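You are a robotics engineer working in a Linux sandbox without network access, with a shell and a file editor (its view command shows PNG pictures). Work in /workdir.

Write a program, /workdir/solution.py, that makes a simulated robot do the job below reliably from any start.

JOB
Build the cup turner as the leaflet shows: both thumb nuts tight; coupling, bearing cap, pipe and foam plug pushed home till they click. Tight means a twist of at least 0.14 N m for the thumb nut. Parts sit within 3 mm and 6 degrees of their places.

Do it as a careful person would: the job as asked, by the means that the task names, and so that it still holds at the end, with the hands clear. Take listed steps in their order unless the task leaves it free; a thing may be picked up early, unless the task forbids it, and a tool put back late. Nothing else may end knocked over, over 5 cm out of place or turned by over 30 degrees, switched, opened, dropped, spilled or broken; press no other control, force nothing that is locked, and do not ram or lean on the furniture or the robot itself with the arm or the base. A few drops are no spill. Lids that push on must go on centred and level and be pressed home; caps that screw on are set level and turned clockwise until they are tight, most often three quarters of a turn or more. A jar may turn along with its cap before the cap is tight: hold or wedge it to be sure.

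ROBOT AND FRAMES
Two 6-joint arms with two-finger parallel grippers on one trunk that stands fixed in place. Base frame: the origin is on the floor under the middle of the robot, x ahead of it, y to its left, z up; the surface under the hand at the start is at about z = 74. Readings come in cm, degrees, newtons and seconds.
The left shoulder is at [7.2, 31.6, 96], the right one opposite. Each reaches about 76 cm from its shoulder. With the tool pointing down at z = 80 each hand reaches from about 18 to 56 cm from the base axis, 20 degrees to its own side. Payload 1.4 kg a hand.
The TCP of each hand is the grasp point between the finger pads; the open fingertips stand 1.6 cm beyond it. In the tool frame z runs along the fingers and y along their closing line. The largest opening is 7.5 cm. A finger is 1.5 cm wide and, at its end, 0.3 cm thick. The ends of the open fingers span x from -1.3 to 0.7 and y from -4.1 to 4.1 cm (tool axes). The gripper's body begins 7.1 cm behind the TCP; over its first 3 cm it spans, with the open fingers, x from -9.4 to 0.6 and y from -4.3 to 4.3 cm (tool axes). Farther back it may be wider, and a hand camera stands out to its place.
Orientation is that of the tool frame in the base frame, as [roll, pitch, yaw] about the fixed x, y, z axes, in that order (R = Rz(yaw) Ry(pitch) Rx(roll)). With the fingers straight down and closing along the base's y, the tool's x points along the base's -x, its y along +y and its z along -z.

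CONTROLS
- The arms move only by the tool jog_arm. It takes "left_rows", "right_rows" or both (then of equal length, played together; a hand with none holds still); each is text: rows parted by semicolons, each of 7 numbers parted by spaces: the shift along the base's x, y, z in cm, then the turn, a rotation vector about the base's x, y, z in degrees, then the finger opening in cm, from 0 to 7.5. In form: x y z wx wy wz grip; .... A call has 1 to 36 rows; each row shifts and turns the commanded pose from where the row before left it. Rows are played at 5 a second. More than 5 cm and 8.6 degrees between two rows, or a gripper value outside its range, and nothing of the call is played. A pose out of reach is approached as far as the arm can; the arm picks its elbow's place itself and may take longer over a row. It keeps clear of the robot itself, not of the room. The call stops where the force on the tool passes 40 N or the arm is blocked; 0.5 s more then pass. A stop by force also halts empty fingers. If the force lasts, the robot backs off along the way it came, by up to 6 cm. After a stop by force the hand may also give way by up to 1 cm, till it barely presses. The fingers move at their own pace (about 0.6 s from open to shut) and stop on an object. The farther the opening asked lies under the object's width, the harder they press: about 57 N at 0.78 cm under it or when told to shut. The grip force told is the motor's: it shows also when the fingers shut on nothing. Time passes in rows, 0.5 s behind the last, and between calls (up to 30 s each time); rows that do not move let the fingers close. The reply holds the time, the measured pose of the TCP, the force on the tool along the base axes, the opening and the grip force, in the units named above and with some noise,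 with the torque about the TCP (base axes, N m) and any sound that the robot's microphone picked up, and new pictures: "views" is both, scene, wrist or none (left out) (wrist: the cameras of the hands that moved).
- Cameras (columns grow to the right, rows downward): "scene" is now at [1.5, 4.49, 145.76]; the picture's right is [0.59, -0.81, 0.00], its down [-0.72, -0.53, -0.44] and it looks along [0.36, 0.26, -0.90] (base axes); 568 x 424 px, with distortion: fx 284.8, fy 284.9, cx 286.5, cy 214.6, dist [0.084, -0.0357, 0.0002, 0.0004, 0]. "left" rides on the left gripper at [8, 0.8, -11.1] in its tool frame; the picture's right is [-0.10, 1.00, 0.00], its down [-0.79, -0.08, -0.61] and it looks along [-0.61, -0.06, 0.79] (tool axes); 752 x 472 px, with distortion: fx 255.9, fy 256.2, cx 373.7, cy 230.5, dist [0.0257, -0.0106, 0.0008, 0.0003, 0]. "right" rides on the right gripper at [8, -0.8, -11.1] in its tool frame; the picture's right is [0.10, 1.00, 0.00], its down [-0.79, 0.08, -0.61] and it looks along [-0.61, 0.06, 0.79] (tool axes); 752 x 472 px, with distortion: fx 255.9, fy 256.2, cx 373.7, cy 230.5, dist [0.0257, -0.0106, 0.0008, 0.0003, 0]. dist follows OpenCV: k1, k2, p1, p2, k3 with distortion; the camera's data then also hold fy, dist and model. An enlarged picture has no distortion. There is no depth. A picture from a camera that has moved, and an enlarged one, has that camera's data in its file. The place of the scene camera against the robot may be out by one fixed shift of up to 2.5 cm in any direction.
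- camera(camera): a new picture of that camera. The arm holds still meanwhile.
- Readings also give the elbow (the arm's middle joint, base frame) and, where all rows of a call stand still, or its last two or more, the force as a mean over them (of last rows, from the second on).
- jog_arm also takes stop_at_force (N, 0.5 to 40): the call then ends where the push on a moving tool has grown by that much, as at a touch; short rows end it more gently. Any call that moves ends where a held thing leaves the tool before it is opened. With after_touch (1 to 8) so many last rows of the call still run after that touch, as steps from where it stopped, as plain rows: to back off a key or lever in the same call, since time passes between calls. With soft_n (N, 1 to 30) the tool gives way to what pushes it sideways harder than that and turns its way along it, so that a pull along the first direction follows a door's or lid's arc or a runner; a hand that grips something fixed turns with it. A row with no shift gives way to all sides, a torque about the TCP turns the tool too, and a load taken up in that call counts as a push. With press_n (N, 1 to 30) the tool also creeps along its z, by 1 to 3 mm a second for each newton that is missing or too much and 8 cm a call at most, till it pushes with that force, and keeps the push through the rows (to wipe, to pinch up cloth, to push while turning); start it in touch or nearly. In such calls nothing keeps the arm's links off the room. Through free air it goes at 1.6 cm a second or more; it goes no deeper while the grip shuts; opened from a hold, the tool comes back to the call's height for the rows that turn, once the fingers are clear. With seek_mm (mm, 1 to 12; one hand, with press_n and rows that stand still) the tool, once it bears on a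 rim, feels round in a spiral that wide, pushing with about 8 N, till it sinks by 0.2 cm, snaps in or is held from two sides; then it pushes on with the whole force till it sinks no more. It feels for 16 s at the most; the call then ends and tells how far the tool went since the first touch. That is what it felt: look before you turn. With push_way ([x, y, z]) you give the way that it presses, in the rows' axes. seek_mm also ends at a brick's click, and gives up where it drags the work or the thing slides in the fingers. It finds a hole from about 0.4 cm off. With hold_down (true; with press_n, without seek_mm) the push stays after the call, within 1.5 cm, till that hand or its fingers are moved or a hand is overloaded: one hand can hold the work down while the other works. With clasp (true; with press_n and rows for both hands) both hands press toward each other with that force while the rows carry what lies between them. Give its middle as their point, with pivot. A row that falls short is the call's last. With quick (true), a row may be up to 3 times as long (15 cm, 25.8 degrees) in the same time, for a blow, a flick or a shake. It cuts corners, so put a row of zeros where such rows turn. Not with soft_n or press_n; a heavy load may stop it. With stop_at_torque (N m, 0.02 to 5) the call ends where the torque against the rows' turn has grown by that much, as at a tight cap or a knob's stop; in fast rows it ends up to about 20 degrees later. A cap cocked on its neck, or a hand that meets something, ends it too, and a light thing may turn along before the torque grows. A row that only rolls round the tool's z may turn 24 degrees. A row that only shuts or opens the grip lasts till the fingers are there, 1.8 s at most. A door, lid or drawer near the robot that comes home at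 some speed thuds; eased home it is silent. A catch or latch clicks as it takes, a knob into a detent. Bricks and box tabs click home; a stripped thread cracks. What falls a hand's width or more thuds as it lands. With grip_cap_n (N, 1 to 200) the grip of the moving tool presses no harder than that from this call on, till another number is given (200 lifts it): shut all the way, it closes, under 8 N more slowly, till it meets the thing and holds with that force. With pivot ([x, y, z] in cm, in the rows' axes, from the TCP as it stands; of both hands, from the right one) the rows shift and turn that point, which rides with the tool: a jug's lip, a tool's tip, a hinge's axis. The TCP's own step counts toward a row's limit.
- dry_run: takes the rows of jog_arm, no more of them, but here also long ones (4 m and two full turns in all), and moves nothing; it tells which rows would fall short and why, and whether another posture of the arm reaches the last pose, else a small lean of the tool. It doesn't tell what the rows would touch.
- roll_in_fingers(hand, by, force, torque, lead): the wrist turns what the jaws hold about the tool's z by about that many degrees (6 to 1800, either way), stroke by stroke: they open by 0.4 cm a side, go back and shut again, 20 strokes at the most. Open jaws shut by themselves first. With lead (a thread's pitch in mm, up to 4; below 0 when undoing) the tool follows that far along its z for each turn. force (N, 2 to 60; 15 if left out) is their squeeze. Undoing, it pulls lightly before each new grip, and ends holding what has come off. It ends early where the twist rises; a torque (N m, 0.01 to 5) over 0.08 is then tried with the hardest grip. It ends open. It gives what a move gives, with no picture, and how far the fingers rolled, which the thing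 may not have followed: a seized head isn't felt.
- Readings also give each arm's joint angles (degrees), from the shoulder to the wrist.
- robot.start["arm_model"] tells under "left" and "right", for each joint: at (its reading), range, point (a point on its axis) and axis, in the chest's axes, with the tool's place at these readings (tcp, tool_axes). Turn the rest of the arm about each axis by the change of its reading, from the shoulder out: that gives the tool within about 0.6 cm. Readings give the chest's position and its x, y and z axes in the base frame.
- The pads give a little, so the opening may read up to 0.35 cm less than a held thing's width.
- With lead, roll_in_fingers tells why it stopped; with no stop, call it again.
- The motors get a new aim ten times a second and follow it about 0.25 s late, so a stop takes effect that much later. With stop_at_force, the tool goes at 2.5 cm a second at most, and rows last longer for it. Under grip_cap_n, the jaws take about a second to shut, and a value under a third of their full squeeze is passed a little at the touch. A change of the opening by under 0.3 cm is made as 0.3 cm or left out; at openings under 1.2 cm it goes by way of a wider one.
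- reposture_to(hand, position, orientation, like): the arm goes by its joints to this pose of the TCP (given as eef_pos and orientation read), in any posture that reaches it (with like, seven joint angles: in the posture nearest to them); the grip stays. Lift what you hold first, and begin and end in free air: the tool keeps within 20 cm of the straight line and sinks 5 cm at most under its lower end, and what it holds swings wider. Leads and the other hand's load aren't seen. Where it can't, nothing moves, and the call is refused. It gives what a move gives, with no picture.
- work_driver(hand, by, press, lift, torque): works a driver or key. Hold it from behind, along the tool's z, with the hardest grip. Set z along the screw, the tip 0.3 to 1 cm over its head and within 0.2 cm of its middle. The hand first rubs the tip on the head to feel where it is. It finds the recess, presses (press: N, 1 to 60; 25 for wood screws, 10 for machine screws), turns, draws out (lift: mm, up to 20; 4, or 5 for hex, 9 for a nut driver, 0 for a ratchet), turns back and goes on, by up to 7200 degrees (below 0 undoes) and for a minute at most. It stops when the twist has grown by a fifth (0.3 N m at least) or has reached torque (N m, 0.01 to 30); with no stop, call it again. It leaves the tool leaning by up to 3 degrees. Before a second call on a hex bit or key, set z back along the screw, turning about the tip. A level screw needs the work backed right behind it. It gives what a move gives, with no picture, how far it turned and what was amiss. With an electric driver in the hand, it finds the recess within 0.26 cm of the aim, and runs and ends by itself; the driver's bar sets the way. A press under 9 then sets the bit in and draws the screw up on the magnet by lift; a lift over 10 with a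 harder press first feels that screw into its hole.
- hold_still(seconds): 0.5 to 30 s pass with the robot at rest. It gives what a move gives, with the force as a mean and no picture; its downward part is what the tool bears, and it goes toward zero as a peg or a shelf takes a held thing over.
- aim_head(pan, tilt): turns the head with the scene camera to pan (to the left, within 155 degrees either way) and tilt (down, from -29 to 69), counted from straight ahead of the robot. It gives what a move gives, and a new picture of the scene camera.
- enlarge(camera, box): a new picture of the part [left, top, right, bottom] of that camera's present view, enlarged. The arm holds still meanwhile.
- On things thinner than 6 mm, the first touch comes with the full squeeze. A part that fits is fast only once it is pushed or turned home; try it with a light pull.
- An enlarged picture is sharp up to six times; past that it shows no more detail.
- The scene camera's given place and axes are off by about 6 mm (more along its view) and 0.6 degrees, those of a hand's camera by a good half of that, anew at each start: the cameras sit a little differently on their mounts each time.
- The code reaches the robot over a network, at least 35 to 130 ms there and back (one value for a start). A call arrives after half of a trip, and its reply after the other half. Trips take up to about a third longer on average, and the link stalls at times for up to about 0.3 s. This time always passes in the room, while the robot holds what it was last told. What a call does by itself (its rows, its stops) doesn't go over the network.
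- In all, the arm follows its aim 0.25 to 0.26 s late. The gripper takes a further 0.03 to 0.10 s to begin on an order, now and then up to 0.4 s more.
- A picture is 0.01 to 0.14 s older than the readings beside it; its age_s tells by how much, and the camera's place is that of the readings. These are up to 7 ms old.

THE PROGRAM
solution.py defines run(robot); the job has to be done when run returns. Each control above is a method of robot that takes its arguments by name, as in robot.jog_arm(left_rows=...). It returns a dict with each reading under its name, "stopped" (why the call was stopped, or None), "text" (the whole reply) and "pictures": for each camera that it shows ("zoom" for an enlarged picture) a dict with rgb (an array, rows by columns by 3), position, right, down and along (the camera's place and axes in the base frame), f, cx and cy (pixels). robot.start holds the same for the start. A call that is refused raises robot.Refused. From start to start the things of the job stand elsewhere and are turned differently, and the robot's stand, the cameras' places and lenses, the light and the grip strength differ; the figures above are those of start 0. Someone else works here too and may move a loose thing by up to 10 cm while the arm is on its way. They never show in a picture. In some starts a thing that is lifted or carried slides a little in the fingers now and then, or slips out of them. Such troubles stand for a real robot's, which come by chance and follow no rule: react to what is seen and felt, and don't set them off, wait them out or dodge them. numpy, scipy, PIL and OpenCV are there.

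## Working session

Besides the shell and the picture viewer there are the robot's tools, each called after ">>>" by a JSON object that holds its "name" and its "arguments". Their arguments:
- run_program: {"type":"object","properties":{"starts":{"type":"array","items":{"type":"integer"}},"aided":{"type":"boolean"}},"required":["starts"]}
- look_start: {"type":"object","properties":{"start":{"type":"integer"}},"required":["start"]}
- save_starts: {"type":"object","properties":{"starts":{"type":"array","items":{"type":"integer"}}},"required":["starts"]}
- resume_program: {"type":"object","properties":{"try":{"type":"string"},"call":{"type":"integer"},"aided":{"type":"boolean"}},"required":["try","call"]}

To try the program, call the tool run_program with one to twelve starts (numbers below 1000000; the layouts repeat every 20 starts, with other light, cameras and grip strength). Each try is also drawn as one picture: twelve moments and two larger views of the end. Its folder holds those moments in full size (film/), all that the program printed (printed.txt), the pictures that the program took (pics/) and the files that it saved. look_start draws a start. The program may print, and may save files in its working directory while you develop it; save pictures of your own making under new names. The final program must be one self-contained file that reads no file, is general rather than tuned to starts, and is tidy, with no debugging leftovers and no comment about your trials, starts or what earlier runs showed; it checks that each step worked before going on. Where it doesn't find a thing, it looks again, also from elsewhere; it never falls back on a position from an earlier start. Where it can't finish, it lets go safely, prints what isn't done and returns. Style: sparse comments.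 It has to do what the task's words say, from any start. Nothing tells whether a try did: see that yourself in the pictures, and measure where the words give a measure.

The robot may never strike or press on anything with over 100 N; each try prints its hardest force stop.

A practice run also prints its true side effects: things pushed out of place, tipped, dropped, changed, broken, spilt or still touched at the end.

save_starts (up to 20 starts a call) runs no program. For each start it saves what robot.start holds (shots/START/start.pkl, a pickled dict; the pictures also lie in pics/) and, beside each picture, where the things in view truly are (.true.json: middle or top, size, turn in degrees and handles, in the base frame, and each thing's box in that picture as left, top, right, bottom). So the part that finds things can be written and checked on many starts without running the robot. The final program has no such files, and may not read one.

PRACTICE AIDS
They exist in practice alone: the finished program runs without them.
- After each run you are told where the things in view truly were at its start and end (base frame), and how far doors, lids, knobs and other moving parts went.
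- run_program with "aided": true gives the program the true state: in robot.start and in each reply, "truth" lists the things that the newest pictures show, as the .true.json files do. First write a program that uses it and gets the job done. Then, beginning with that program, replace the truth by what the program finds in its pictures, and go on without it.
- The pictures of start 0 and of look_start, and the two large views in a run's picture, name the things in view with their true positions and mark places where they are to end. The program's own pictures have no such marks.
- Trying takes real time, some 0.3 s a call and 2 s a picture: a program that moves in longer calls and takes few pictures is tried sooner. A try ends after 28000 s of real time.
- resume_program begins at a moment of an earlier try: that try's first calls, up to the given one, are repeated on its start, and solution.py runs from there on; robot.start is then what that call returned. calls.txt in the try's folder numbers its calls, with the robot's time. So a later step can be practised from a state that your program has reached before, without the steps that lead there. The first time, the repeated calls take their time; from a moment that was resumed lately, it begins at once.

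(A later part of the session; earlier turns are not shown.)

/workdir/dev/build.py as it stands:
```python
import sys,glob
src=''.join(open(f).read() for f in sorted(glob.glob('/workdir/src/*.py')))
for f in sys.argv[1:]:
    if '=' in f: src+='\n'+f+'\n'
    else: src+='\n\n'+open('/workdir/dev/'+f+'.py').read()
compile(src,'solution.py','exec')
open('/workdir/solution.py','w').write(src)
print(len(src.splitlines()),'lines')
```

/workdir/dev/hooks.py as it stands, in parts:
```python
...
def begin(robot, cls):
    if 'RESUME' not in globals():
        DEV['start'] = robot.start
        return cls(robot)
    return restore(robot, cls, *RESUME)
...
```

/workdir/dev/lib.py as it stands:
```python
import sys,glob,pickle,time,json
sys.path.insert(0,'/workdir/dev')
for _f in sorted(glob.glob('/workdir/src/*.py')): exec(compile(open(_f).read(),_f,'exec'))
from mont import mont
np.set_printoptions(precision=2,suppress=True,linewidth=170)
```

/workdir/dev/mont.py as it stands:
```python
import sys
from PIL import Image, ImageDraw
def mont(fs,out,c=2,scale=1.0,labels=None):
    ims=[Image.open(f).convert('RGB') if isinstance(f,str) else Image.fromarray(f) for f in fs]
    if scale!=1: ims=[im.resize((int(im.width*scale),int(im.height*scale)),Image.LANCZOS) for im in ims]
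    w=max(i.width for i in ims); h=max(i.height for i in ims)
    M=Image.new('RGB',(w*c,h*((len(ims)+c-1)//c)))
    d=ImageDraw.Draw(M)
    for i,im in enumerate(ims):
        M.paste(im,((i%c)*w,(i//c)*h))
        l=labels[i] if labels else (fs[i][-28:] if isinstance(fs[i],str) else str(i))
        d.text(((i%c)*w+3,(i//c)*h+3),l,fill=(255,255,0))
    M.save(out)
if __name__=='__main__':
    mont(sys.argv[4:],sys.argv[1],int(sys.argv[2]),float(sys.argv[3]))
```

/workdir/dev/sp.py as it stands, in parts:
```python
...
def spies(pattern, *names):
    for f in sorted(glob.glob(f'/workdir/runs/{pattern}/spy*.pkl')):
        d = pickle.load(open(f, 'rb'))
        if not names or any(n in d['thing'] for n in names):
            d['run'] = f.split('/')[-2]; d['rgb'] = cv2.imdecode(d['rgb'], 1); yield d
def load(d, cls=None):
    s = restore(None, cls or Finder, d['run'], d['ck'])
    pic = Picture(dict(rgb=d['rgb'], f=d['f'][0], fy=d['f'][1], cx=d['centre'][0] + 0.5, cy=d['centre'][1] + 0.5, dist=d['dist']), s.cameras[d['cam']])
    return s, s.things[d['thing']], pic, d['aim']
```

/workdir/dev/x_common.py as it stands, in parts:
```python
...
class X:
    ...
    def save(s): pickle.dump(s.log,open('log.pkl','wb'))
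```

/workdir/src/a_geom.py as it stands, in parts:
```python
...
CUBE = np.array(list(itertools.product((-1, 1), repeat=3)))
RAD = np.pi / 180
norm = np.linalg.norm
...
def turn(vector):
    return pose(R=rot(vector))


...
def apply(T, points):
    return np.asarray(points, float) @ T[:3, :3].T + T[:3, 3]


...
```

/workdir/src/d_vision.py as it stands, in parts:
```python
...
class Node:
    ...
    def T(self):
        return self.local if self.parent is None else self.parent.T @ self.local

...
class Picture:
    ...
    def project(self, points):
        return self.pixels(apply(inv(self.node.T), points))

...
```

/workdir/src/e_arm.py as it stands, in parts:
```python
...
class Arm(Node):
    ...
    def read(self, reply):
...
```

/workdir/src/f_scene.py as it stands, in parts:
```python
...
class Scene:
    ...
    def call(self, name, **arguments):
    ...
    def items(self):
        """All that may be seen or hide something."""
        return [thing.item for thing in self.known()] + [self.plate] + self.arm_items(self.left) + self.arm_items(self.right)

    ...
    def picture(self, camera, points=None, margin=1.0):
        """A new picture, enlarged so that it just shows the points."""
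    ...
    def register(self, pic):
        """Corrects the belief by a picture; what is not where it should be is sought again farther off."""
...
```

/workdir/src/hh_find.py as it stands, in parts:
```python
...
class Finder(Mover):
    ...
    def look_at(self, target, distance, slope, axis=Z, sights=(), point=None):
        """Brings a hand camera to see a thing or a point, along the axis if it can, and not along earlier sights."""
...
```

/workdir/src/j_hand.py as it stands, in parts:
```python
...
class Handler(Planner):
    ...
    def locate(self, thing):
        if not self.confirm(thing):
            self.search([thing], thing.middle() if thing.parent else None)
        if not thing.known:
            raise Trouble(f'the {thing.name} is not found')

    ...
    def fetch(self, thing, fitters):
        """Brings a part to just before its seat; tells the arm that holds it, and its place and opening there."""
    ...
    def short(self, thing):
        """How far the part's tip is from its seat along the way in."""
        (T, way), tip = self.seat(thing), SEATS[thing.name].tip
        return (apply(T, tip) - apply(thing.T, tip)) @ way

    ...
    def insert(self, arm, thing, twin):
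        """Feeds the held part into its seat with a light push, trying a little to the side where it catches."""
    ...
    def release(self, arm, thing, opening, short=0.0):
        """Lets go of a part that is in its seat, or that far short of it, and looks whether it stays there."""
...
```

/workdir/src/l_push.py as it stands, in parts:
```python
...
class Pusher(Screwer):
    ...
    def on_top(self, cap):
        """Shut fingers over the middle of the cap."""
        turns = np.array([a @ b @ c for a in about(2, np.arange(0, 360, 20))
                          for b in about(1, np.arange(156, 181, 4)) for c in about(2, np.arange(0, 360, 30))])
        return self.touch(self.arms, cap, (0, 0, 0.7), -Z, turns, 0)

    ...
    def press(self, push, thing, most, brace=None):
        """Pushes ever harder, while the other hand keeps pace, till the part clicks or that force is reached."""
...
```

View /tmp/m.png

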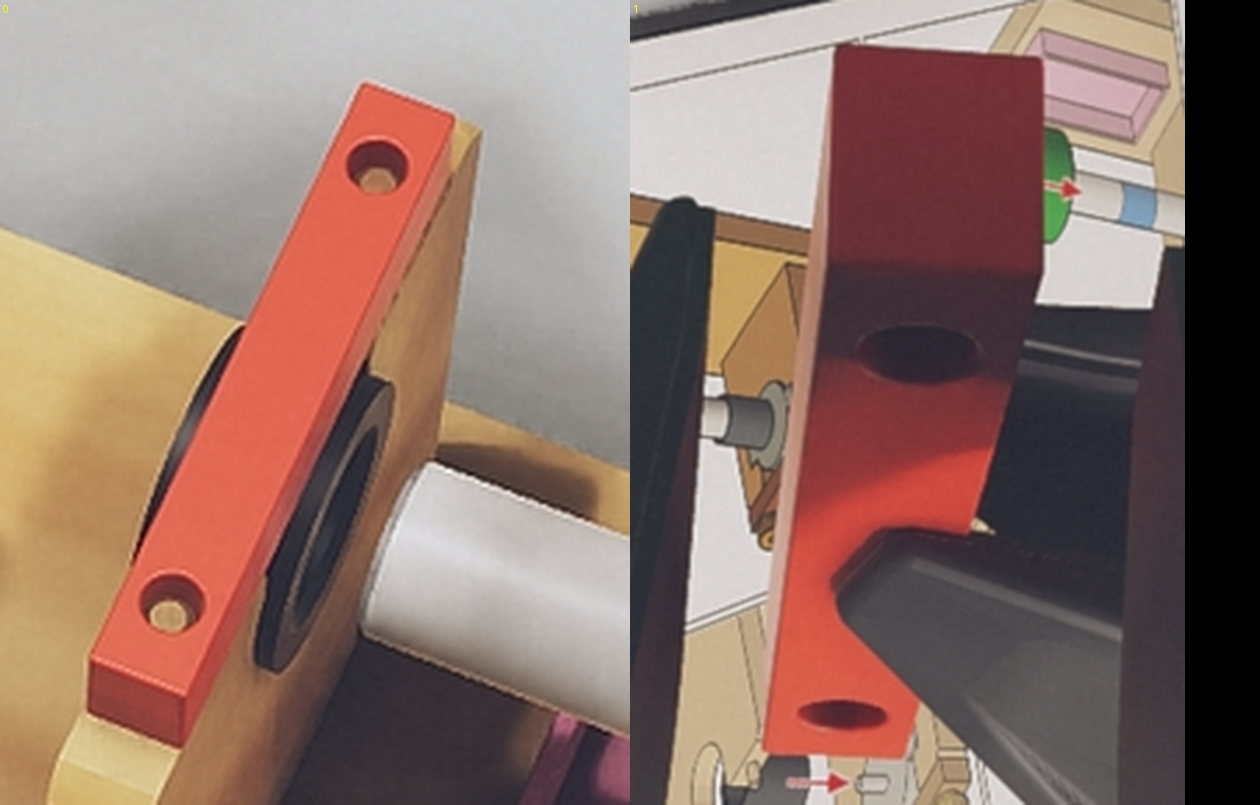

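View /tmp/m2.png

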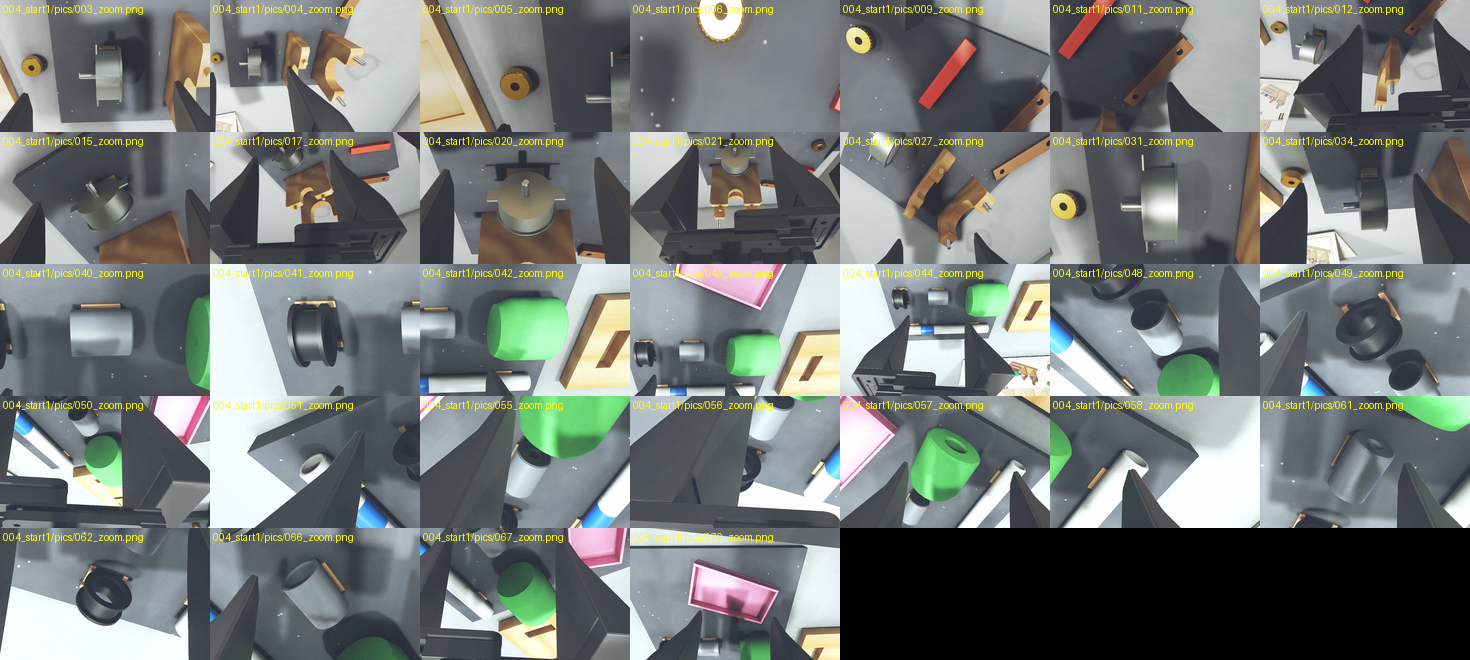

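```bash
cd /workdir; sed -n 330,423p src/j_hand.py; grep -n "def look_at" -A32 src/hh_find.py; grep -n "def picture" -A22 src/f_scene.py
```

```text
    def fetch(self, thing, fitters):
        """Brings a part to just before its seat; tells the arm that holds it, and its place and opening there."""
        for _ in range(10):
            self.locate(thing)
            picks = {arm: self.picks(arm, thing) for arm in self.arms}
            way = self.way(thing, picks, self.target, fitters)
            if way and way.arm.held is thing and not way.meeting:
                twin = inv(self.seat(thing)[0]) @ way.place
                self.park(self.other(way.arm))
                self.travel(way.arm, self.offered(thing, twin, SEATS[thing.name].gates[0] + 2))
                if self.check_hold(way.arm, self.things['base']):
                    return way.arm, twin, way.opening
            else:
                self.advance(thing, picks, fitters, way)
        raise Trouble(f'no grip is found for the {thing.name}')

    def short(self, thing):
        """How far the part's tip is from its seat along the way in."""
        (T, way), tip = self.seat(thing), SEATS[thing.name].tip
        return (apply(T, tip) - apply(thing.T, tip)) @ way

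    def offered(self, thing, twin, short, aside=(0, 0, 0)):
        """The tool's pose with the held part that far short of its seat."""
        T, way = self.seat(thing)
        return shifted(T @ pose(aside) @ twin, -way * short) @ inv(thing.local)

    def witness(self, arm, tip):
        """Has the other hand look at a point from across this hand's line of sight."""
        other, sight = self.other(arm), unit(tip - arm.camera.T[:3, 3])
        if other.exit is None and not (self.in_view(other.side, tip, 2) and norm(tip - other.camera.T[:3, 3]) < 36):
            with contextlib.suppress(Trouble):
                self.look_at(arm.held, 22, 60, np.cross(sight, Z), [sight], tip)
                self.register(self.picture(other.side))

    def watch_tip(self, arm, thing, all_eyes):
        tip = apply(thing.T, SEATS[thing.name].tip)
        own = self.in_view(arm.side, tip, 1)
        self.close_look(arm.side, tip, 3 if own else 30)
        if all_eyes or thing.name == 'bearing cap':
            self.witness(arm, tip)
        if all_eyes or not own:
            for camera in (self.other(arm).side, 'scene'):
                if self.in_view(camera, tip, 2):
                    self.close_look(camera, tip, 5)

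    def insert(self, arm, thing, twin):
        """Feeds the held part into its seat with a light push, trying a little to the side where it catches."""
        seat, way = SEATS[thing.name], self.seat(thing)[1]
        bite, give = (0.6, 0) if seat.way[2] else (1.6, 7.5 * LEAN * RAD)

        def reaches(short, within, aside, force):
            self.feed(arm, self.offered(thing, twin, short - 0.15, aside), force * way)
            say('fed', self.short(thing), arm.force, inv(self.seat(thing)[0])[:3, :3] @ (thing.T - self.seat(thing)[0])[:3, 3])
            off = norm(np.cross(apply(thing.T, seat.tip) - apply(self.seat(thing)[0], seat.tip), way))
            return self.short(thing) < short + within and off < (0.8 if give else 1.1) or self.clicked()

        for gate, end in zip(seat.gates, [g + 0.6 for g in seat.gates[1:]] + [seat.proud - give]):
            within, force = (seat.within, 3) if gate == seat.gates[-1] else (0.9, 0.5)
            arm.exit = -way * (seat.gates[0] + 2 - gate)
            for attempt in range(18):
                a = attempt * 2.4
                aside = np.array([np.cos(a), np.sin(a), np.cos(a)]) * seat.scatter * np.sqrt(attempt / 3)
                if attempt % 6 == 0:
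                    self.slide(arm, self.offered(thing, twin, gate + 0.5), 0.6)
                    if attempt:
                        self.check_hold(arm)
                    self.watch_tip(arm, thing, attempt > 0)
                    self.settle(arm, self.offered(thing, twin, gate + 0.3, aside), 0.08, apply(thing.T, seat.tip))
                else:
                    self.shake(arm, arm.line(self.offered(thing, twin, gate + 0.3, aside), 0.4), 5)
                say('try', attempt, aside, self.short(thing))
                if gate - end > 1.5 * bite:
                    if not reaches(gate - 0.8 * bite, 0.15 * bite, aside, 0.5):
                        continue
                    aside = 0 * aside
                if reaches(end, within, aside, force):
                    break
            else:
                raise Trouble(f'the {thing.name} does not go in')
        arm.exit = -way * (seat.gates[0] + 2 - end)

    def release(self, arm, thing, opening, short=0.0):
        """Lets go of a part that is in its seat, or that far short of it, and looks whether it stays there."""
        self.let_go(arm, opening)
        T, way = self.seat(thing)
        self.put(thing, self.things[SEATS[thing.name].host], shifted(T, -short * way), spread(0.1, 1.5))
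        thing.fitted = True
        self.leave(arm)
        self.expect(thing, self.picture(arm.side))
        miss = gap(shifted(self.seat(thing)[0], -short * way), thing.T)
        say(thing.name, 'sits', miss)
        if norm(miss[:3]) > 0.35 + short / 2 or thing.shape.apart(T, thing.T) > 9:
            raise Trouble(f'the {thing.name} does not sit right')
217:    def look_at(self, target, distance, slope, axis=Z, sights=(), point=None):
218-        """Brings a hand camera to see a thing or a point, along the axis if it can, and not along earlier sights."""
219-        point = target.middle() if point is None else point
220-        turns = (about(2, np.arange(-180, 180, 20))[:, None] @ about(1, 180 - np.arange(-15, 46, 15))).reshape(-1, 4, 4)
221-        options = []
222-        for arm, far, off in itertools.product(self.arms, (1, 1.25, 1.6), (22, 33, 43)):
223-            ray = far * distance * (rot(-off * Y) @ Z)
224-            poses = shifted(turns, point - turns[:, :3, :3] @ (arm.camera.local[:3, 3] + ray))
225-            sight, ease, q = unit(turns[:, :3, :3] @ ray), arm.ease(poses), arm.readings_for(poses)
226-            cost = ((angle(sight, -Z) - slope) / 12) ** 2 + 6 * far + 12 / np.maximum(ease, 1)
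227-            cost += norm(q - arm.q, axis=1) / 150 - 4 * np.abs(unit(sight * (1, 1, 0)) @ axis)
228-            for earlier in sights:
229-                cost += 6 * np.maximum(1 - angle(sight, earlier) / 60, 0)
230-            options += [(cost[k], arm, q[k], sight[k]) for k in np.flatnonzero(ease > 4) if not arm.held]
231-        rooms = {arm: self.room(arm, (self.other(arm),) * (not self.other(arm).held)) for arm in self.arms}
232-        screens = [thing.item for thing in self.known() if thing is not target] + [self.plate]
233-        screens += [item for arm in self.arms if arm.held for item in self.arm_items(arm)]
234-        for _, arm, q, sight in sorted(options, key=lambda option: option[0]):
235-            eye = arm.forward(arm.true(q)) @ arm.camera.local
236-            covered = hidden(eye, screens, apply(inv(eye), point + 0.8 * (CUBE + Z))).mean() > 0.3
237-            if not covered and self.clearance(arm, rooms[arm], q, arm.hand_balls(WIDEST)) > 2.3:
238-                self.park(self.other(arm))
239-                self.travel(arm, q, WIDEST)
240-                return arm.side, sight
241-        raise Trouble('no camera can get a view')
242-
243-    def rivals(self, thing, pic, point, earlier):
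244-        """The ways in which the thing may lie, each with its merit over all pictures so far."""
245-        shape, rivals = thing.shape, []
246-        for merit, find in earlier:
247-            lie = pose((0, 0, find.T[2, 3] - self.top_of(find.support)), find.T[:3, :3])
248-            rivals += [(merit + f.merit, f) for f in self.trials(thing, pic, self.guesses(thing, pic, point, [lie]))[:1]]
249-        if not earlier:
122:    def picture(self, camera, points=None, margin=1.0):
123-        """A new picture, enlarged so that it just shows the points."""
124-        lens = self.lenses[camera]
125-        if points is not None:
126-            pixels = np.clip(lens.project(points), 0, lens.size)
127-            border = margin * lens.f[0] / norm(np.mean(points, 0) - lens.node.T[:3, 3])
128-            half = max(((np.ptp(pixels, axis=0) / 2 + border) / lens.size).max(), 1 / 12) * lens.size
129-            if half[0] < 0.42 * lens.size[0]:
130-                middle = np.clip((pixels.min(0) + pixels.max(0)) / 2, half, lens.size - half)
131-                box_ = [int(round(v)) for v in (*(middle - half), *(middle + half))]
132-                return Picture(self.call('enlarge', camera=camera, box=box_)['pictures']['zoom'], lens.node)
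133-        return Picture(self.call('camera', camera=camera)['pictures'][camera], lens.node)
134-
135-    def close_look(self, camera, point, radius):
136-        return self.register(self.picture(camera, point + radius * CUBE, 0))
137-
138-    def in_view(self, camera, point, radius, share=0.6):
139-        """Whether the camera has a fair sight of what lies around the point."""
140-        lens = self.lenses[camera]
141-        local = apply(inv(lens.node.T), point + 0.6 * radius * CUBE * (1, 1, 0.5))
142-        if local[:, 2].min() < 3 or not lens.inside(lens.pixels(local)).all():
143-            return False
144-        return hidden(lens.node.T, self.items(), local - radius * unit(local)).mean() < share
```

```bash
cd /workdir; cat > dev/t9.py <<'E'
def tr(s, cam, names=('bearing cap',)):
    r = s.robot.camera(camera=cam)
    t = r.get('truth') or s.call('hold_still', seconds=0.5).get('truth')
    return [{k: v for k, v in x.items() if k not in ('box', 'size')} for x in t if x['name'] in names]
def main(robot):
    s = begin(robot, Builder); th = s.things['bearing cap']; s.sounds = ''; s.whim = 0
    s.locate(s.base)
    arm, twin, opening = s.fetch(th, s.arms)
    s.insert(arm, th, twin)
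    print('fed', s.short(th), tr(s, arm.side))
    s.release(arm, th, opening, 0.15)
    print('released', tr(s, arm.side, ('bearing cap', 'bearing bush', 'pipe upright')))
    cam, sight = s.look_at(th, 21, 15)
    s.register(s.picture(cam))
    for y in (-3, 3): Image.fromarray(s.picture(cam, apply(th.T, (0, y, 0.7)) + 1.2 * CUBE, 0).rgb).save(f'top{y}.png')
    cam, sight = s.look_at(th, 21, 65, s.base.T[:3, 0])
    s.register(s.picture(cam))
    Image.fromarray(s.picture(cam, apply(th.T, (0, 0, 0)) + 3.5 * CUBE, 0).rgb).save(f'side.png')
    L = s.things['leaflet']
    for k, p in enumerate([(15, 0, 16), (8, 0, 6)]):
        pt = apply(L.T @ turn(-29 * X), p)
        with contextlib.suppress(Trouble):
            cam, sight = s.look_at(L, 24, 55, point=pt)
            Image.fromarray(s.picture(cam, pt + 4 * CUBE, 0).rgb).save(f'leaf{k}.png')
    push = s.on_top(th)
    s.press(push, th, 34)
    print('pressed', s.sounds, tr(s, push.arm.side))
E
python dev/build.py hooks t9 "RESUME=('046_start29',535)" MAXT=2 MAXS=2400
```

```text
2909 lines
```

>>> {"name": "resume_program", "arguments": {"try": "046_start29", "call": 535, "aided": true}}

```text
start 29: the program ran to its end; ended at 1586 s after 120 calls; force stops 0; side effects: none; picture: runs/047_start29/film.png
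truly, at the start (base frame, cm): turner base middle [39.4, 25.4, 75.0], turned -79.0 degrees; motor upright middle [36.2, 64.4, 81.0], turned -88.0 degrees; pipe upright middle [36.4, 57.4, 80.0], turned -88.0 degrees; drip tray middle [25.9, -4.9, 76.7], turned -92.0 degrees; geared motor middle [36.8, 49.3, 79.0], turned 97.0 degrees; clamp bar middle [19.3, 64.8, 76.4], turned -170.0 degrees; bearing bush middle [35.7, -13.6, 77.6], turned 176.0 degrees; thumb nut middle [25.3, 65.3, 76.4], turned 6.0 degrees; thumb nut middle [34.3, 43.5, 75.1], turned 2.0 degrees; shaft coupling middle [35.9, -6.6, 77.1], turned 89.0 degrees; bearing cap middle [46.4, 57.7, 74.6], turned -143.0 degrees; banded pipe middle [43.9, -5.3, 76.8], turned 176.0 degrees; green foam plug middle [36.1, 1.6, 78.6], turned -92.0 degrees; motor parts board middle [30.5, 56.2, 75.4], turned -88.0 degrees; pipe parts board middle [34.4, -5.1, 75.0], turned -92.0 degrees; purple t-shirt middle [35.1, -44.0, 76.8], its own corners (two of the hem, then the upper outer ends) [[33.3, -50.3, 74.2], [42.0, -47.4, 74.2], [44.7, -44.4, 74.1], [26.9, -48.4, 74.1]], the middle of its top edge [37.2, -34.0, 74.2], 20% lying open
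truly, at the end (base frame, cm): turner base middle [39.4, 25.5, 75.0], turned -79.0 degrees; motor upright middle [37.1, 36.7, 81.3], turned -79.0 degrees; pipe upright middle [39.3, 25.9, 80.3], turned -79.0 degrees; drip tray middle [41.1, 17.1, 76.6], turned -79.0 degrees; geared motor middle [37.3, 35.9, 83.6], turned 21.0 degrees; clamp bar middle [37.1, 36.8, 86.6], turned 101.0 degrees; bearing bush middle [39.3, 25.9, 83.6], turned -169.0 degrees; thumb nut middle [33.5, 36.0, 87.8], turned -61.0 degrees; thumb nut middle [40.8, 37.4, 87.8], turned 158.0 degrees; shaft coupling middle [37.8, 33.4, 83.6], turned 74.0 degrees; bearing cap middle [39.4, 25.9, 85.8], turned 101.0 degrees; banded pipe middle [43.9, -5.3, 76.8], turned -168.0 degrees; green foam plug middle [36.1, 1.6, 78.7], turned 1.0 degrees; cup turner leaflet middle [63.3, 31.4, 87.3], turned -79.0 degrees; motor parts board middle [30.5, 56.2, 75.4], turned -88.0 degrees; pipe parts board middle [34.4, -5.1, 75.0], turned -92.0 degrees
fed 0.004238380995859092 [{'name': 'bearing cap', 'centre': [39.2, 25.9, 85.8], 'yaw': 101.0, 'tilt': 179, 'foot_top_z': [85.1, 86.6]}]
released [{'name': 'pipe upright', 'centre': [39.2, 26.0, 80.3], 'yaw': -79.0, 'tilt': 0, 'foot_top_z': [74.6, 86.1]}, {'name': 'bearing bush', 'centre': [39.2, 25.9, 83.6], 'yaw': -169.0, 'tilt': 90, 'foot_top_z': [81.5, 85.7]}, {'name': 'bearing cap', 'centre': [39.2, 25.9, 85.8], 'yaw': 101.0, 'tilt': 180, 'foot_top_z': [85.1, 86.5]}]
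pressed  [{'name': 'bearing cap', 'centre': [39.4, 25.9, 85.8], 'yaw': 101.0, 'tilt': 180, 'foot_top_z': [85.1, 86.5]}]
done 392s real, cpu 40
```

```bash
cd /workdir; python dev/mont.py /tmp/m.png 2 0.95 runs/047_start29/top-3.png runs/047_start29/top3.png runs/047_start29/side.png runs/047_start29/leaf0.png runs/047_start29/leaf1.png
```

```text
(no output)
```

View /tmp/m.png

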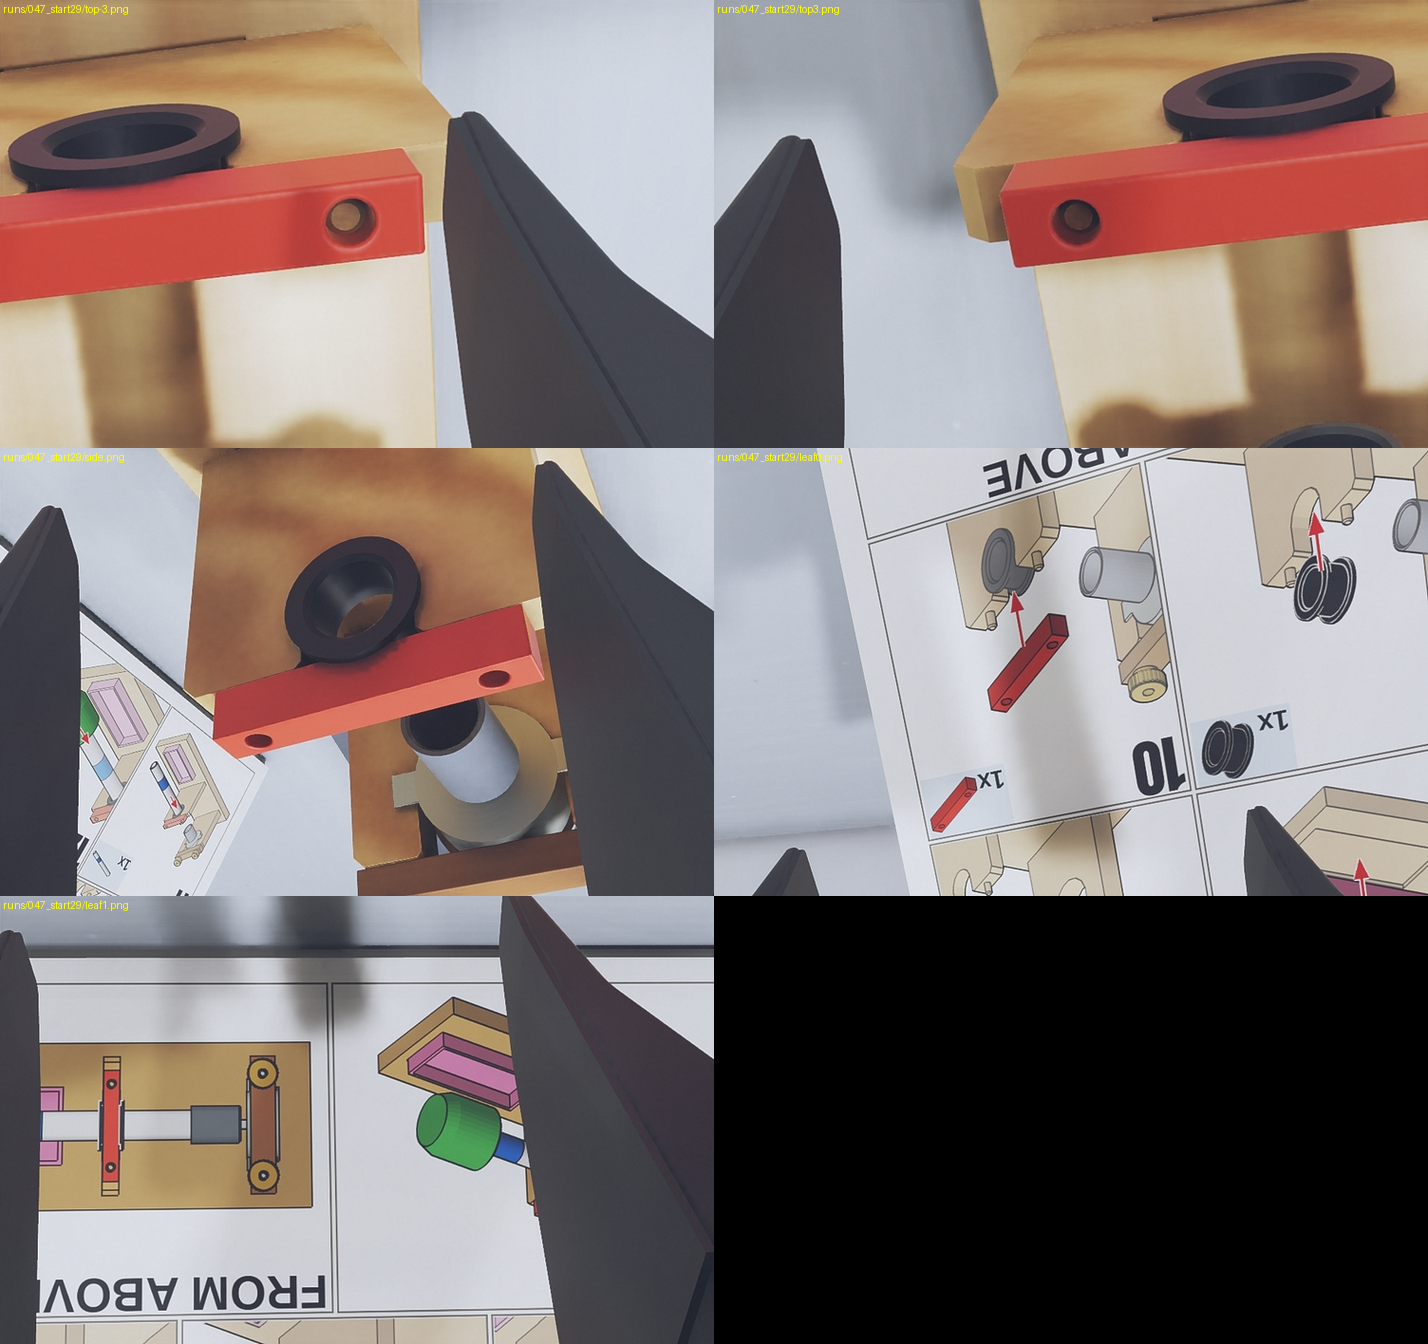

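```bash
cd /workdir; cat dev/off.py; cat dev/sp.py | head -30; sed -n 1,140p src/d_vision.py
```

```text
exec(open('/workdir/dev/lib.py').read())
exec(open('/workdir/dev/hooks.py').read())
class R: pass
def mk(n):
    r=R(); r.start=dict(pickle.load(open(f'/workdir/shots/{n}/start.pkl','rb')))
    r.start['truth']=json.load(open(f'/workdir/shots/{n}/pics/000_scene.true.json'))['things']
    return r
DEV['offline']=True
exec(open('/workdir/dev/off.py').read())
def spies(pattern, *names):
    for f in sorted(glob.glob(f'/workdir/runs/{pattern}/spy*.pkl')):
        d = pickle.load(open(f, 'rb'))
        if not names or any(n in d['thing'] for n in names):
            d['run'] = f.split('/')[-2]; d['rgb'] = cv2.imdecode(d['rgb'], 1); yield d
def load(d, cls=None):
    s = restore(None, cls or Finder, d['run'], d['ck'])
    pic = Picture(dict(rgb=d['rgb'], f=d['f'][0], fy=d['f'][1], cx=d['centre'][0] + 0.5, cy=d['centre'][1] + 0.5, dist=d['dist']), s.cameras[d['cam']])
    return s, s.things[d['thing']], pic, d['aim']


# ---------------------------------------------------------------- pictures

class Node:
    """A pose, relative to a parent, that pictures may correct."""

    def __init__(self, parent=None, local=SAME):
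        self.parent, self.local, self.slot = parent, local, None

    @property
    def T(self):
        return self.local if self.parent is None else self.parent.T @ self.local

    def estimate(self):
        return self.local

    def correct(self, estimate, step):
        self.local = nudged(estimate, step)

    def twists(self):
        """The shift at the origin and the turn that each of the node's unknowns causes."""
        R = np.eye(3) if self.parent is None else self.parent.T[:3, :3]
        return np.block([[R, skew(self.T[:3, 3]) @ R * RAD], [np.zeros((3, 3)), R]])


Item = namedtuple('Item', 'mesh node offset', defaults=[SAME])


def camera_pose(data):
    return pose(data['position'], Rotation.from_matrix(np.c_[data['right'], data['down'], data['along']]).as_matrix())


class Picture:
    def __init__(self, data, node):
        self.node, self.rgb = node, np.ascontiguousarray(data['rgb'])
        self.size = np.array(self.rgb.shape[1::-1])
        self.f = np.array([data['f'], data.get('fy', data['f'])])
        self.centre = np.array([data['cx'], data['cy']]) - 0.5
        self.dist = np.asarray(data.get('dist', np.zeros(5)))
        self.tone = cv2.GaussianBlur(np.sqrt(self.rgb.astype(np.float32) + 12) * 20, (0, 0), 0.7)
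        rough = cv2.Laplacian(self.tone, cv2.CV_32F)
        self.grain = max(0.35, 0.69 * float(np.median(norm(rough[::3, ::3], axis=2))))

    def light(self):
        return np.log(np.maximum(cv2.GaussianBlur(self.rgb.astype(np.float32), (0, 0), 0.8) - self.node.black, 0) + 25)

    def balance(self):
        """Takes the camera's black level and colour cast from this wide picture."""
        self.node.black = 0.8 * np.percentile(self.rgb[::3, ::3], 1, axis=(0, 1)).astype(np.float32)
        light = self.light[::3, ::3].reshape(-1, 3)
        light = light[light.mean(1) > np.percentile(light.mean(1), 60)]
        self.node.cast = np.median(light - light.mean(1, keepdims=True), 0)

    def pixels(self, local):
        """Pixels of points given in the camera's frame."""
        u = local[..., :2] / np.maximum(local[..., 2:], 0.1)
        if self.dist.any():
            k1, k2, p1, p2 = self.dist[:4]
            x, y = u[..., :1], u[..., 1:]
            r2 = np.minimum(x * x + y * y, 3)
            u = u * (1 + k1 * r2 + k2 * r2 * r2) + np.concatenate(
                [2 * p1 * x * y + p2 * (r2 + 2 * x * x), p1 * (r2 + 2 * y * y) + 2 * p2 * x * y], -1)
        return u * self.f + self.centre

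    def project(self, points):
        return self.pixels(apply(inv(self.node.T), points))

    def on_level(self, pixel, z):
        u = (np.asarray(pixel) - self.centre) / self.f
        for _ in range(4):
            u = u + (pixel - self.pixels(np.r_[u, 1])) / self.f
        ray, eye = self.node.T[:3, :3] @ np.r_[u, 1], self.node.T[:3, 3]
        return eye + ray * (z - eye[2]) / ray[2]

    def inside(self, pixels, border=0):
        return ((pixels >= border) & (pixels <= self.size - 1 - border)).all(-1)

    def edge_maps(self, shrink):
        """The picture's edges, sorted into eight directions and a little widened."""
        tone = cv2.resize(self.tone, None, fx=1 / shrink, fy=1 / shrink, interpolation=cv2.INTER_AREA)
        gx, gy = (cv2.Sobel(tone, cv2.CV_32F, *d) / 8 for d in ((1, 0), (0, 1)))
        xx, xy, yy = (gx * gx).sum(2), (gx * gy).sum(2), (gy * gy).sum(2)
        size, way = np.sqrt(xx + yy), 0.5 * np.arctan2(2 * xy, xx - yy)
        trust = edge_trust(np.maximum(size - cv2.GaussianBlur(size, (0, 0), 1.6), 0) / self.grain)
        maps = []
        for k in range(8):
            m = cv2.dilate((trust * np.cos(way - k * np.pi / 8) ** 12).astype(np.float32), np.ones((3, 3), np.uint8))
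            m = cv2.GaussianBlur(m, (0, 0), 0.9)
            maps.append(m - 0.7 * cv2.blur(m, (21, 21)))
        return maps


def edge_trust(strength):
    return strength ** 2 / (strength ** 2 + 1) * (0.6 + 0.4 * strength / (strength + 6))


def shift_scores(maps, pixels, layers, reach):
    """Mean value of the maps under the pixels, for every shift of up to reach."""
    h, w = maps[0].shape
    total = np.zeros((2 * reach + 1,) * 2, np.float32)
    for (x, y), k in zip(np.round(pixels).astype(int).tolist(), layers):
        x0, x1, y0, y1 = max(x - reach, 0), min(x + reach + 1, w), max(y - reach, 0), min(y + reach + 1, h)
        if x0 < x1 and y0 < y1:
            total[y0 - y + reach:y1 - y + reach, x0 - x + reach:x1 - x + reach] += maps[k][y0:y1, x0:x1]
    return total / max(len(pixels), 1)


def peak(scores):
    row, column = np.unravel_index(scores.argmax(), scores.shape)
    return scores[row, column], np.array([column, row]) - len(scores) // 2


def hidden(eye, items, points):
    """Which points, given in the frame of the camera at eye, lie behind the items."""
    rays, back, behind = unit(points).astype(np.float32), inv(eye), np.zeros(len(points), bool)
    for item in items:
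        T = back @ item.node.T @ item.offset
        near = np.flatnonzero(~behind & (norm(np.cross(rays, apply(T, item.mesh.middle)), axis=1) < item.mesh.radius))
        if not len(near):
            continue
        a, b, c = apply(T, item.mesh.tris).transpose(1, 0, 2)
        normal = np.cross(b - a, c - a)
        height = (normal * a).sum(1)
        a, b, c, normal, height = (v[height < 0] for v in (a, b, c, normal, height))
        hit = True
        for side in (np.cross(a, b), np.cross(b, c), np.cross(c, a)):
            hit = hit & (rays[near] @ unit(side).T.astype(np.float32) < -2e-6)
        i, j = np.nonzero(hit)
        reach = height[j] / np.minimum((rays[near[i]] * normal[j]).sum(1), -1e-12)
        behind[near[i[reach < norm(points[near[i]], axis=1) - 0.08]]] = True
    return behind


class Track:
    """The points on one item's visible edges in one picture, and the picture's edges near them."""

    def __init__(self, pic, item, others, spacing=6.0, clip=True):
        self.pic, self.item, self.spacing = pic, item, spacing
```

```bash
cd /workdir; export OMP_NUM_THREADS=1 OPENBLAS_NUM_THREADS=1; cat > dev/h1.py <<'E'
exec(open('/workdir/dev/sp.py').read())
import sys; sys.path.insert(0,'/workdir/dev')
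from mont import mont
ims=[];lab=[]
for pat in sys.argv[1:]:
  for d in spies(pat,'bearing cap'):
    if abs(norm(d['aim'])-1)>1e-3: continue
    s,cap,pic,sight=load(d)
    side=-np.sign(sight@cap.T[:3,2])
    y=min((-3,3),key=lambda y:norm(pic.project(apply(cap.T,(0,y,0)))-pic.size/2))
    g=np.stack(np.meshgrid(np.arange(-0.8,0.8,1/140),np.arange(-0.8,0.8,1/140)),-1)
    up=np.sign(cap.T[2,0]) if abs(cap.T[2,0])>0.5 else 1
    P=apply(cap.T,np.dstack([-up*g[...,1],y+g[...,0],np.full(g.shape[:2],0.7*side)]))
    im=cv2.remap(pic.rgb,pic.project(P).astype(np.float32),None,cv2.INTER_CUBIC)
    im=np.clip(im.astype(float)/np.percentile(im[50:-50,50:-50,0],99)*235,0,255).astype(np.uint8)
    for r in (0.31,0.41):
        for a in range(0,360,45): cv2.circle(im,(int(112+140*r*np.cos(a*RAD)),int(112+140*r*np.sin(a*RAD))),1,(0,255,0))
    ims.append(im); lab.append(f"{d['run']} {d['ck']} {sight@cap.T[:3,2]:.2f}")
mont(ims,'/tmp/m.png',6,1,lab)
E
grep -l "holes" runs/*/log.txt | tr '\n' ' '; python dev/h1.py '04[0-6]*' '03*'
```

```text
runs/041_start16/log.txt runs/042_start22/log.txt runs/042_start28/log.txt runs/042_start31/log.txt runs/046_start29/log.txt runs/047_start29/log.txt 
```

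View /tmp/m.png

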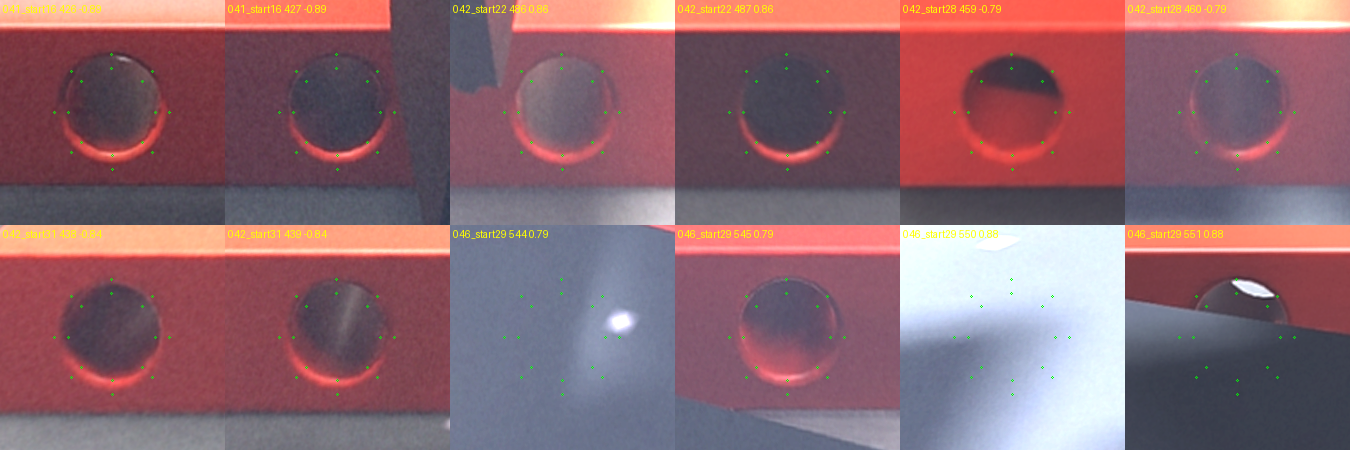

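```bash
cd /workdir; python - <<'E'
import sys; sys.path.insert(0,'dev')
from mont import mont
from PIL import Image
import numpy as np
def c(f,x,y,h=60): return np.array(Image.open(f).convert('RGB').crop((x-h,y-h,x+h,y+h)).resize((480,480),Image.BICUBIC))
ims=[c('runs/047_start29/top-3.png',370,231),c('runs/047_start29/top3.png',381,231),c('runs/046_start29/pics/729_zoom.png',380,176,36),
c('runs/042_start31/pics/724_zoom.png',278,108,26),c('runs/042_start31/pics/724_zoom.png',219,232,26),c('runs/042_start31/pics/737_zoom.png',385,292,26)]
mont(ims,'/tmp/m.png',3)
E
ls runs/007_start6/pics | grep png | tr '\n' ' '
```

```text
000_left.png 000_right.png 000_scene.png 002_left.png 004_left.png 005_zoom.png 008_left.png 009_zoom.png 011_left.png 012_zoom.png 015_left.png 016_zoom.png 
```

View /tmp/m.png

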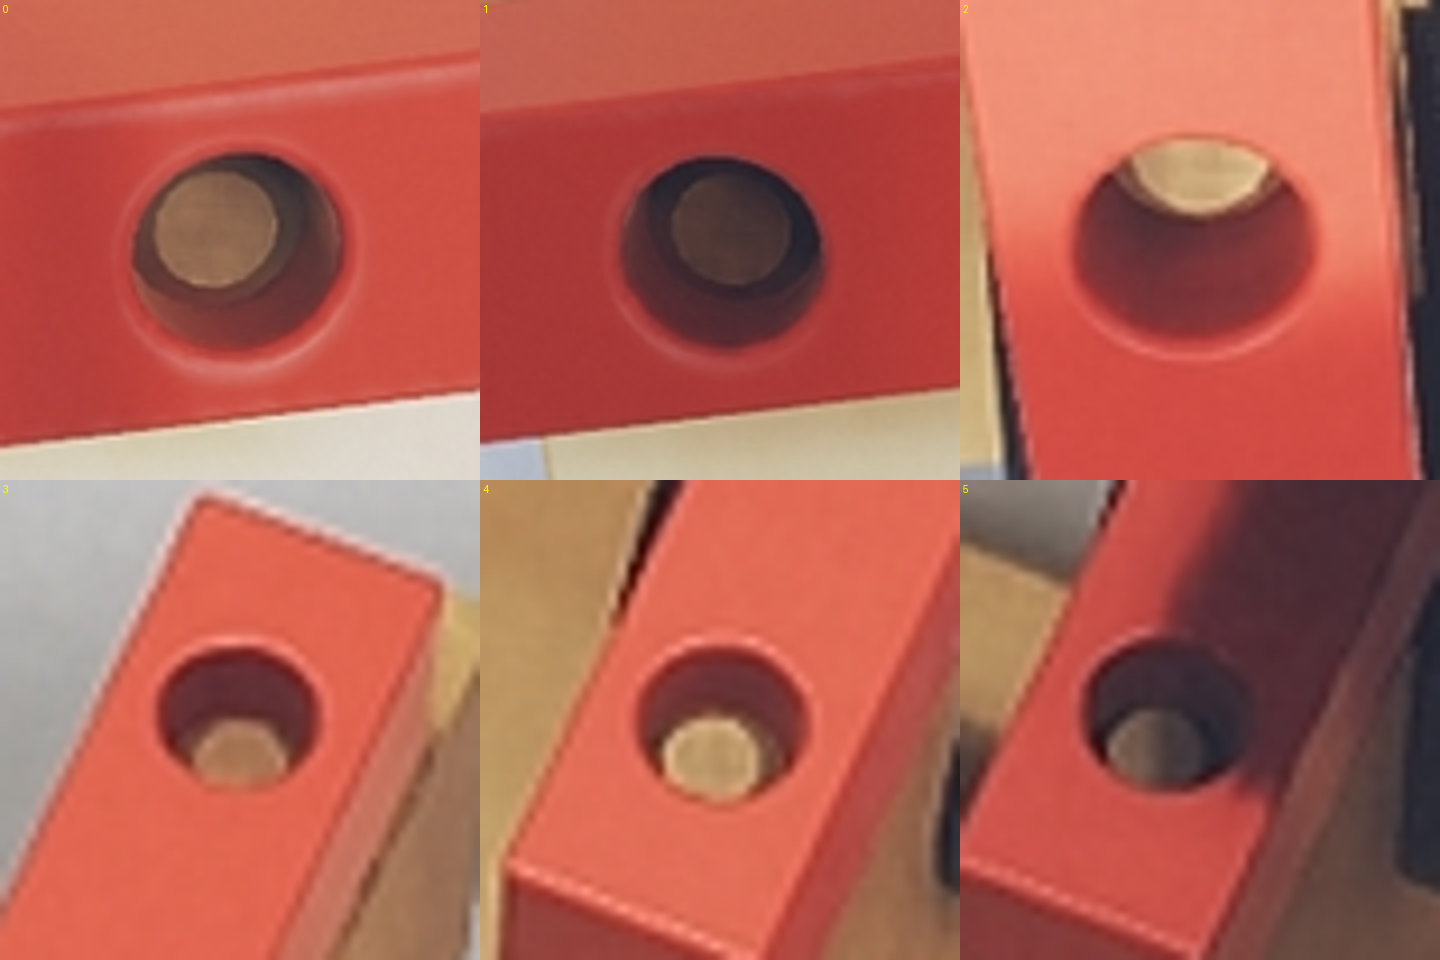

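```bash
cd /workdir; cat > dev/t9.py <<'E'
def tr(s, cam, names=('bearing cap',)):
    r = s.robot.camera(camera=cam)
    t = r.get('truth') or s.call('hold_still', seconds=0.5).get('truth')
    return [{k: v for k, v in x.items() if k not in ('box', 'size')} for x in t if x['name'] in names]
def main(robot):
    s = begin(robot, Builder); th = s.things['bearing cap']; s.sounds = ''; s.whim = 0
    s.locate(s.base)
    s.locate(th); th.local = th.local @ turn(180 * Y); s.read_holes = lambda cap: None
    arm, twin, opening = s.fetch(th, s.arms)
    s.insert(arm, th, twin)
    print('fed', s.short(th), s.sounds, tr(s, arm.side))
    s.release(arm, th, opening, 0.15)
    print('released', tr(s, arm.side, ('bearing cap', 'bearing bush', 'pipe upright')))
    cam, sight = s.look_at(th, 21, 15)
    s.register(s.picture(cam))
    for y in (-3, 3): Image.fromarray(s.picture(cam, apply(th.T, (0, y, 0.7)) + 1.2 * CUBE, 0).rgb).save(f'top{y}.png')
    cam, sight = s.look_at(th, 21, 65, s.base.T[:3, 0])
    s.register(s.picture(cam))
    Image.fromarray(s.picture(cam, apply(th.T, (0, 0, 0)) + 3.5 * CUBE, 0).rgb).save(f'side.png')
    push = s.on_top(th)
    s.press(push, th, 34)
    print('pressed', s.sounds, tr(s, push.arm.side))
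E
python dev/build.py hooks t9 "RESUME=('046_start29',535)" MAXT=2 MAXS=2400; tail -22 runs/047_start29/log.txt | cut -c1-150
```

```text
2904 lines
[619 1533s]   pic127 left x1.0 0.5s base:0.68/147(0.10) leaflet:0.92/34(0.06) PU:0.62/31(0.09) MU:0.78/38(0.08) motor:0.60/34(0.06) coup:0.68/45(0.06)
[623 1537s]   pic128 left x1.0 0.4s base:0.62/170(0.07) leaflet:0.89/88(0.11) B1:0.91/29(0.10) PU:0.69/56(0.07) MU:0.68/19(0.06) motor:0.65/31(0.06) c
[628 1545s] touch left 3.40 [ 0.31 -0.24 -0.92] [-0.94  0.1  -0.34]
[630 1548s]   pic129 left x1.0 1.0s base:0.75/142(0.04) leaflet:0.84/94(0.04) B1:0.93/18(0.08) B2:0.91/172(0.11) PU:0.71/72(0.04) MU:0.79/29(0.04) mot
[632 1554s] press 0 -0.12 [-0.05 -0.16 -0.  ] [-0.9 -0.1  1.7] None
[633 1556s] press 2 -0.08 [-0.08 -0.1   0.  ] [-0.3 -0.2  4.2] None
[634 1557s] press 4 -0.08 [-0.09 -0.17 -0.  ] [0.2 0.7 5.8] None
[635 1559s] press 6 -0.03 [-0.09 -0.06  0.  ] [-1.2  0.2  7.7] None
[636 1560s] press 8 -0.01 [-0.09 -0.05  0.  ] [-0.3  0.6  9.7] None
[637 1562s] press 10 0.02 [-0.11 -0.04  0.  ] [ 1.5  0.5 11.7] None
[638 1564s] press 12 0.05 [-0.16 -0.11  0.  ] [ 0.   0.7 12.6] None
[639 1565s] press 14 0.08 [-0.17 -0.07  0.  ] [ 0.4  0.3 15.7] None
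[640 1567s] press 16 0.08 [-0.17 -0.05  0.  ] [-0.4  0.  17.9] None
[641 1568s] press 18 0.12 [-0.2  -0.11  0.  ] [-1.   0.8 17.9] None
[642 1570s] press 20 0.14 [-0.24 -0.13  0.  ] [-1.   0.4 20.7] None
[643 1572s] press 22 0.29 [-0.42 -0.1   0.01] [ 0.5  0.7 22.9] None
[644 1573s] press 24 0.54 [-0.5  -0.09  0.01] [-0.5  0.4 24.6] None
[645 1575s] press 26 0.66 [-0.6   0.05  0.01] [-1.   0.9 27.2] None
[646 1577s] press 28 0.67 [-0.57 -0.09  0.01] [-0.7  1.2 31.4] None
[647 1578s] press 30 0.72 [-0.65 -0.02  0.01] [-0.8  0.5 30.9] None
[648 1580s] press 32 0.74 [-0.65 -0.1   0.01] [-0.6  1.1 34.9] None
[652 1586s] pressed 34 0.74 None False
```

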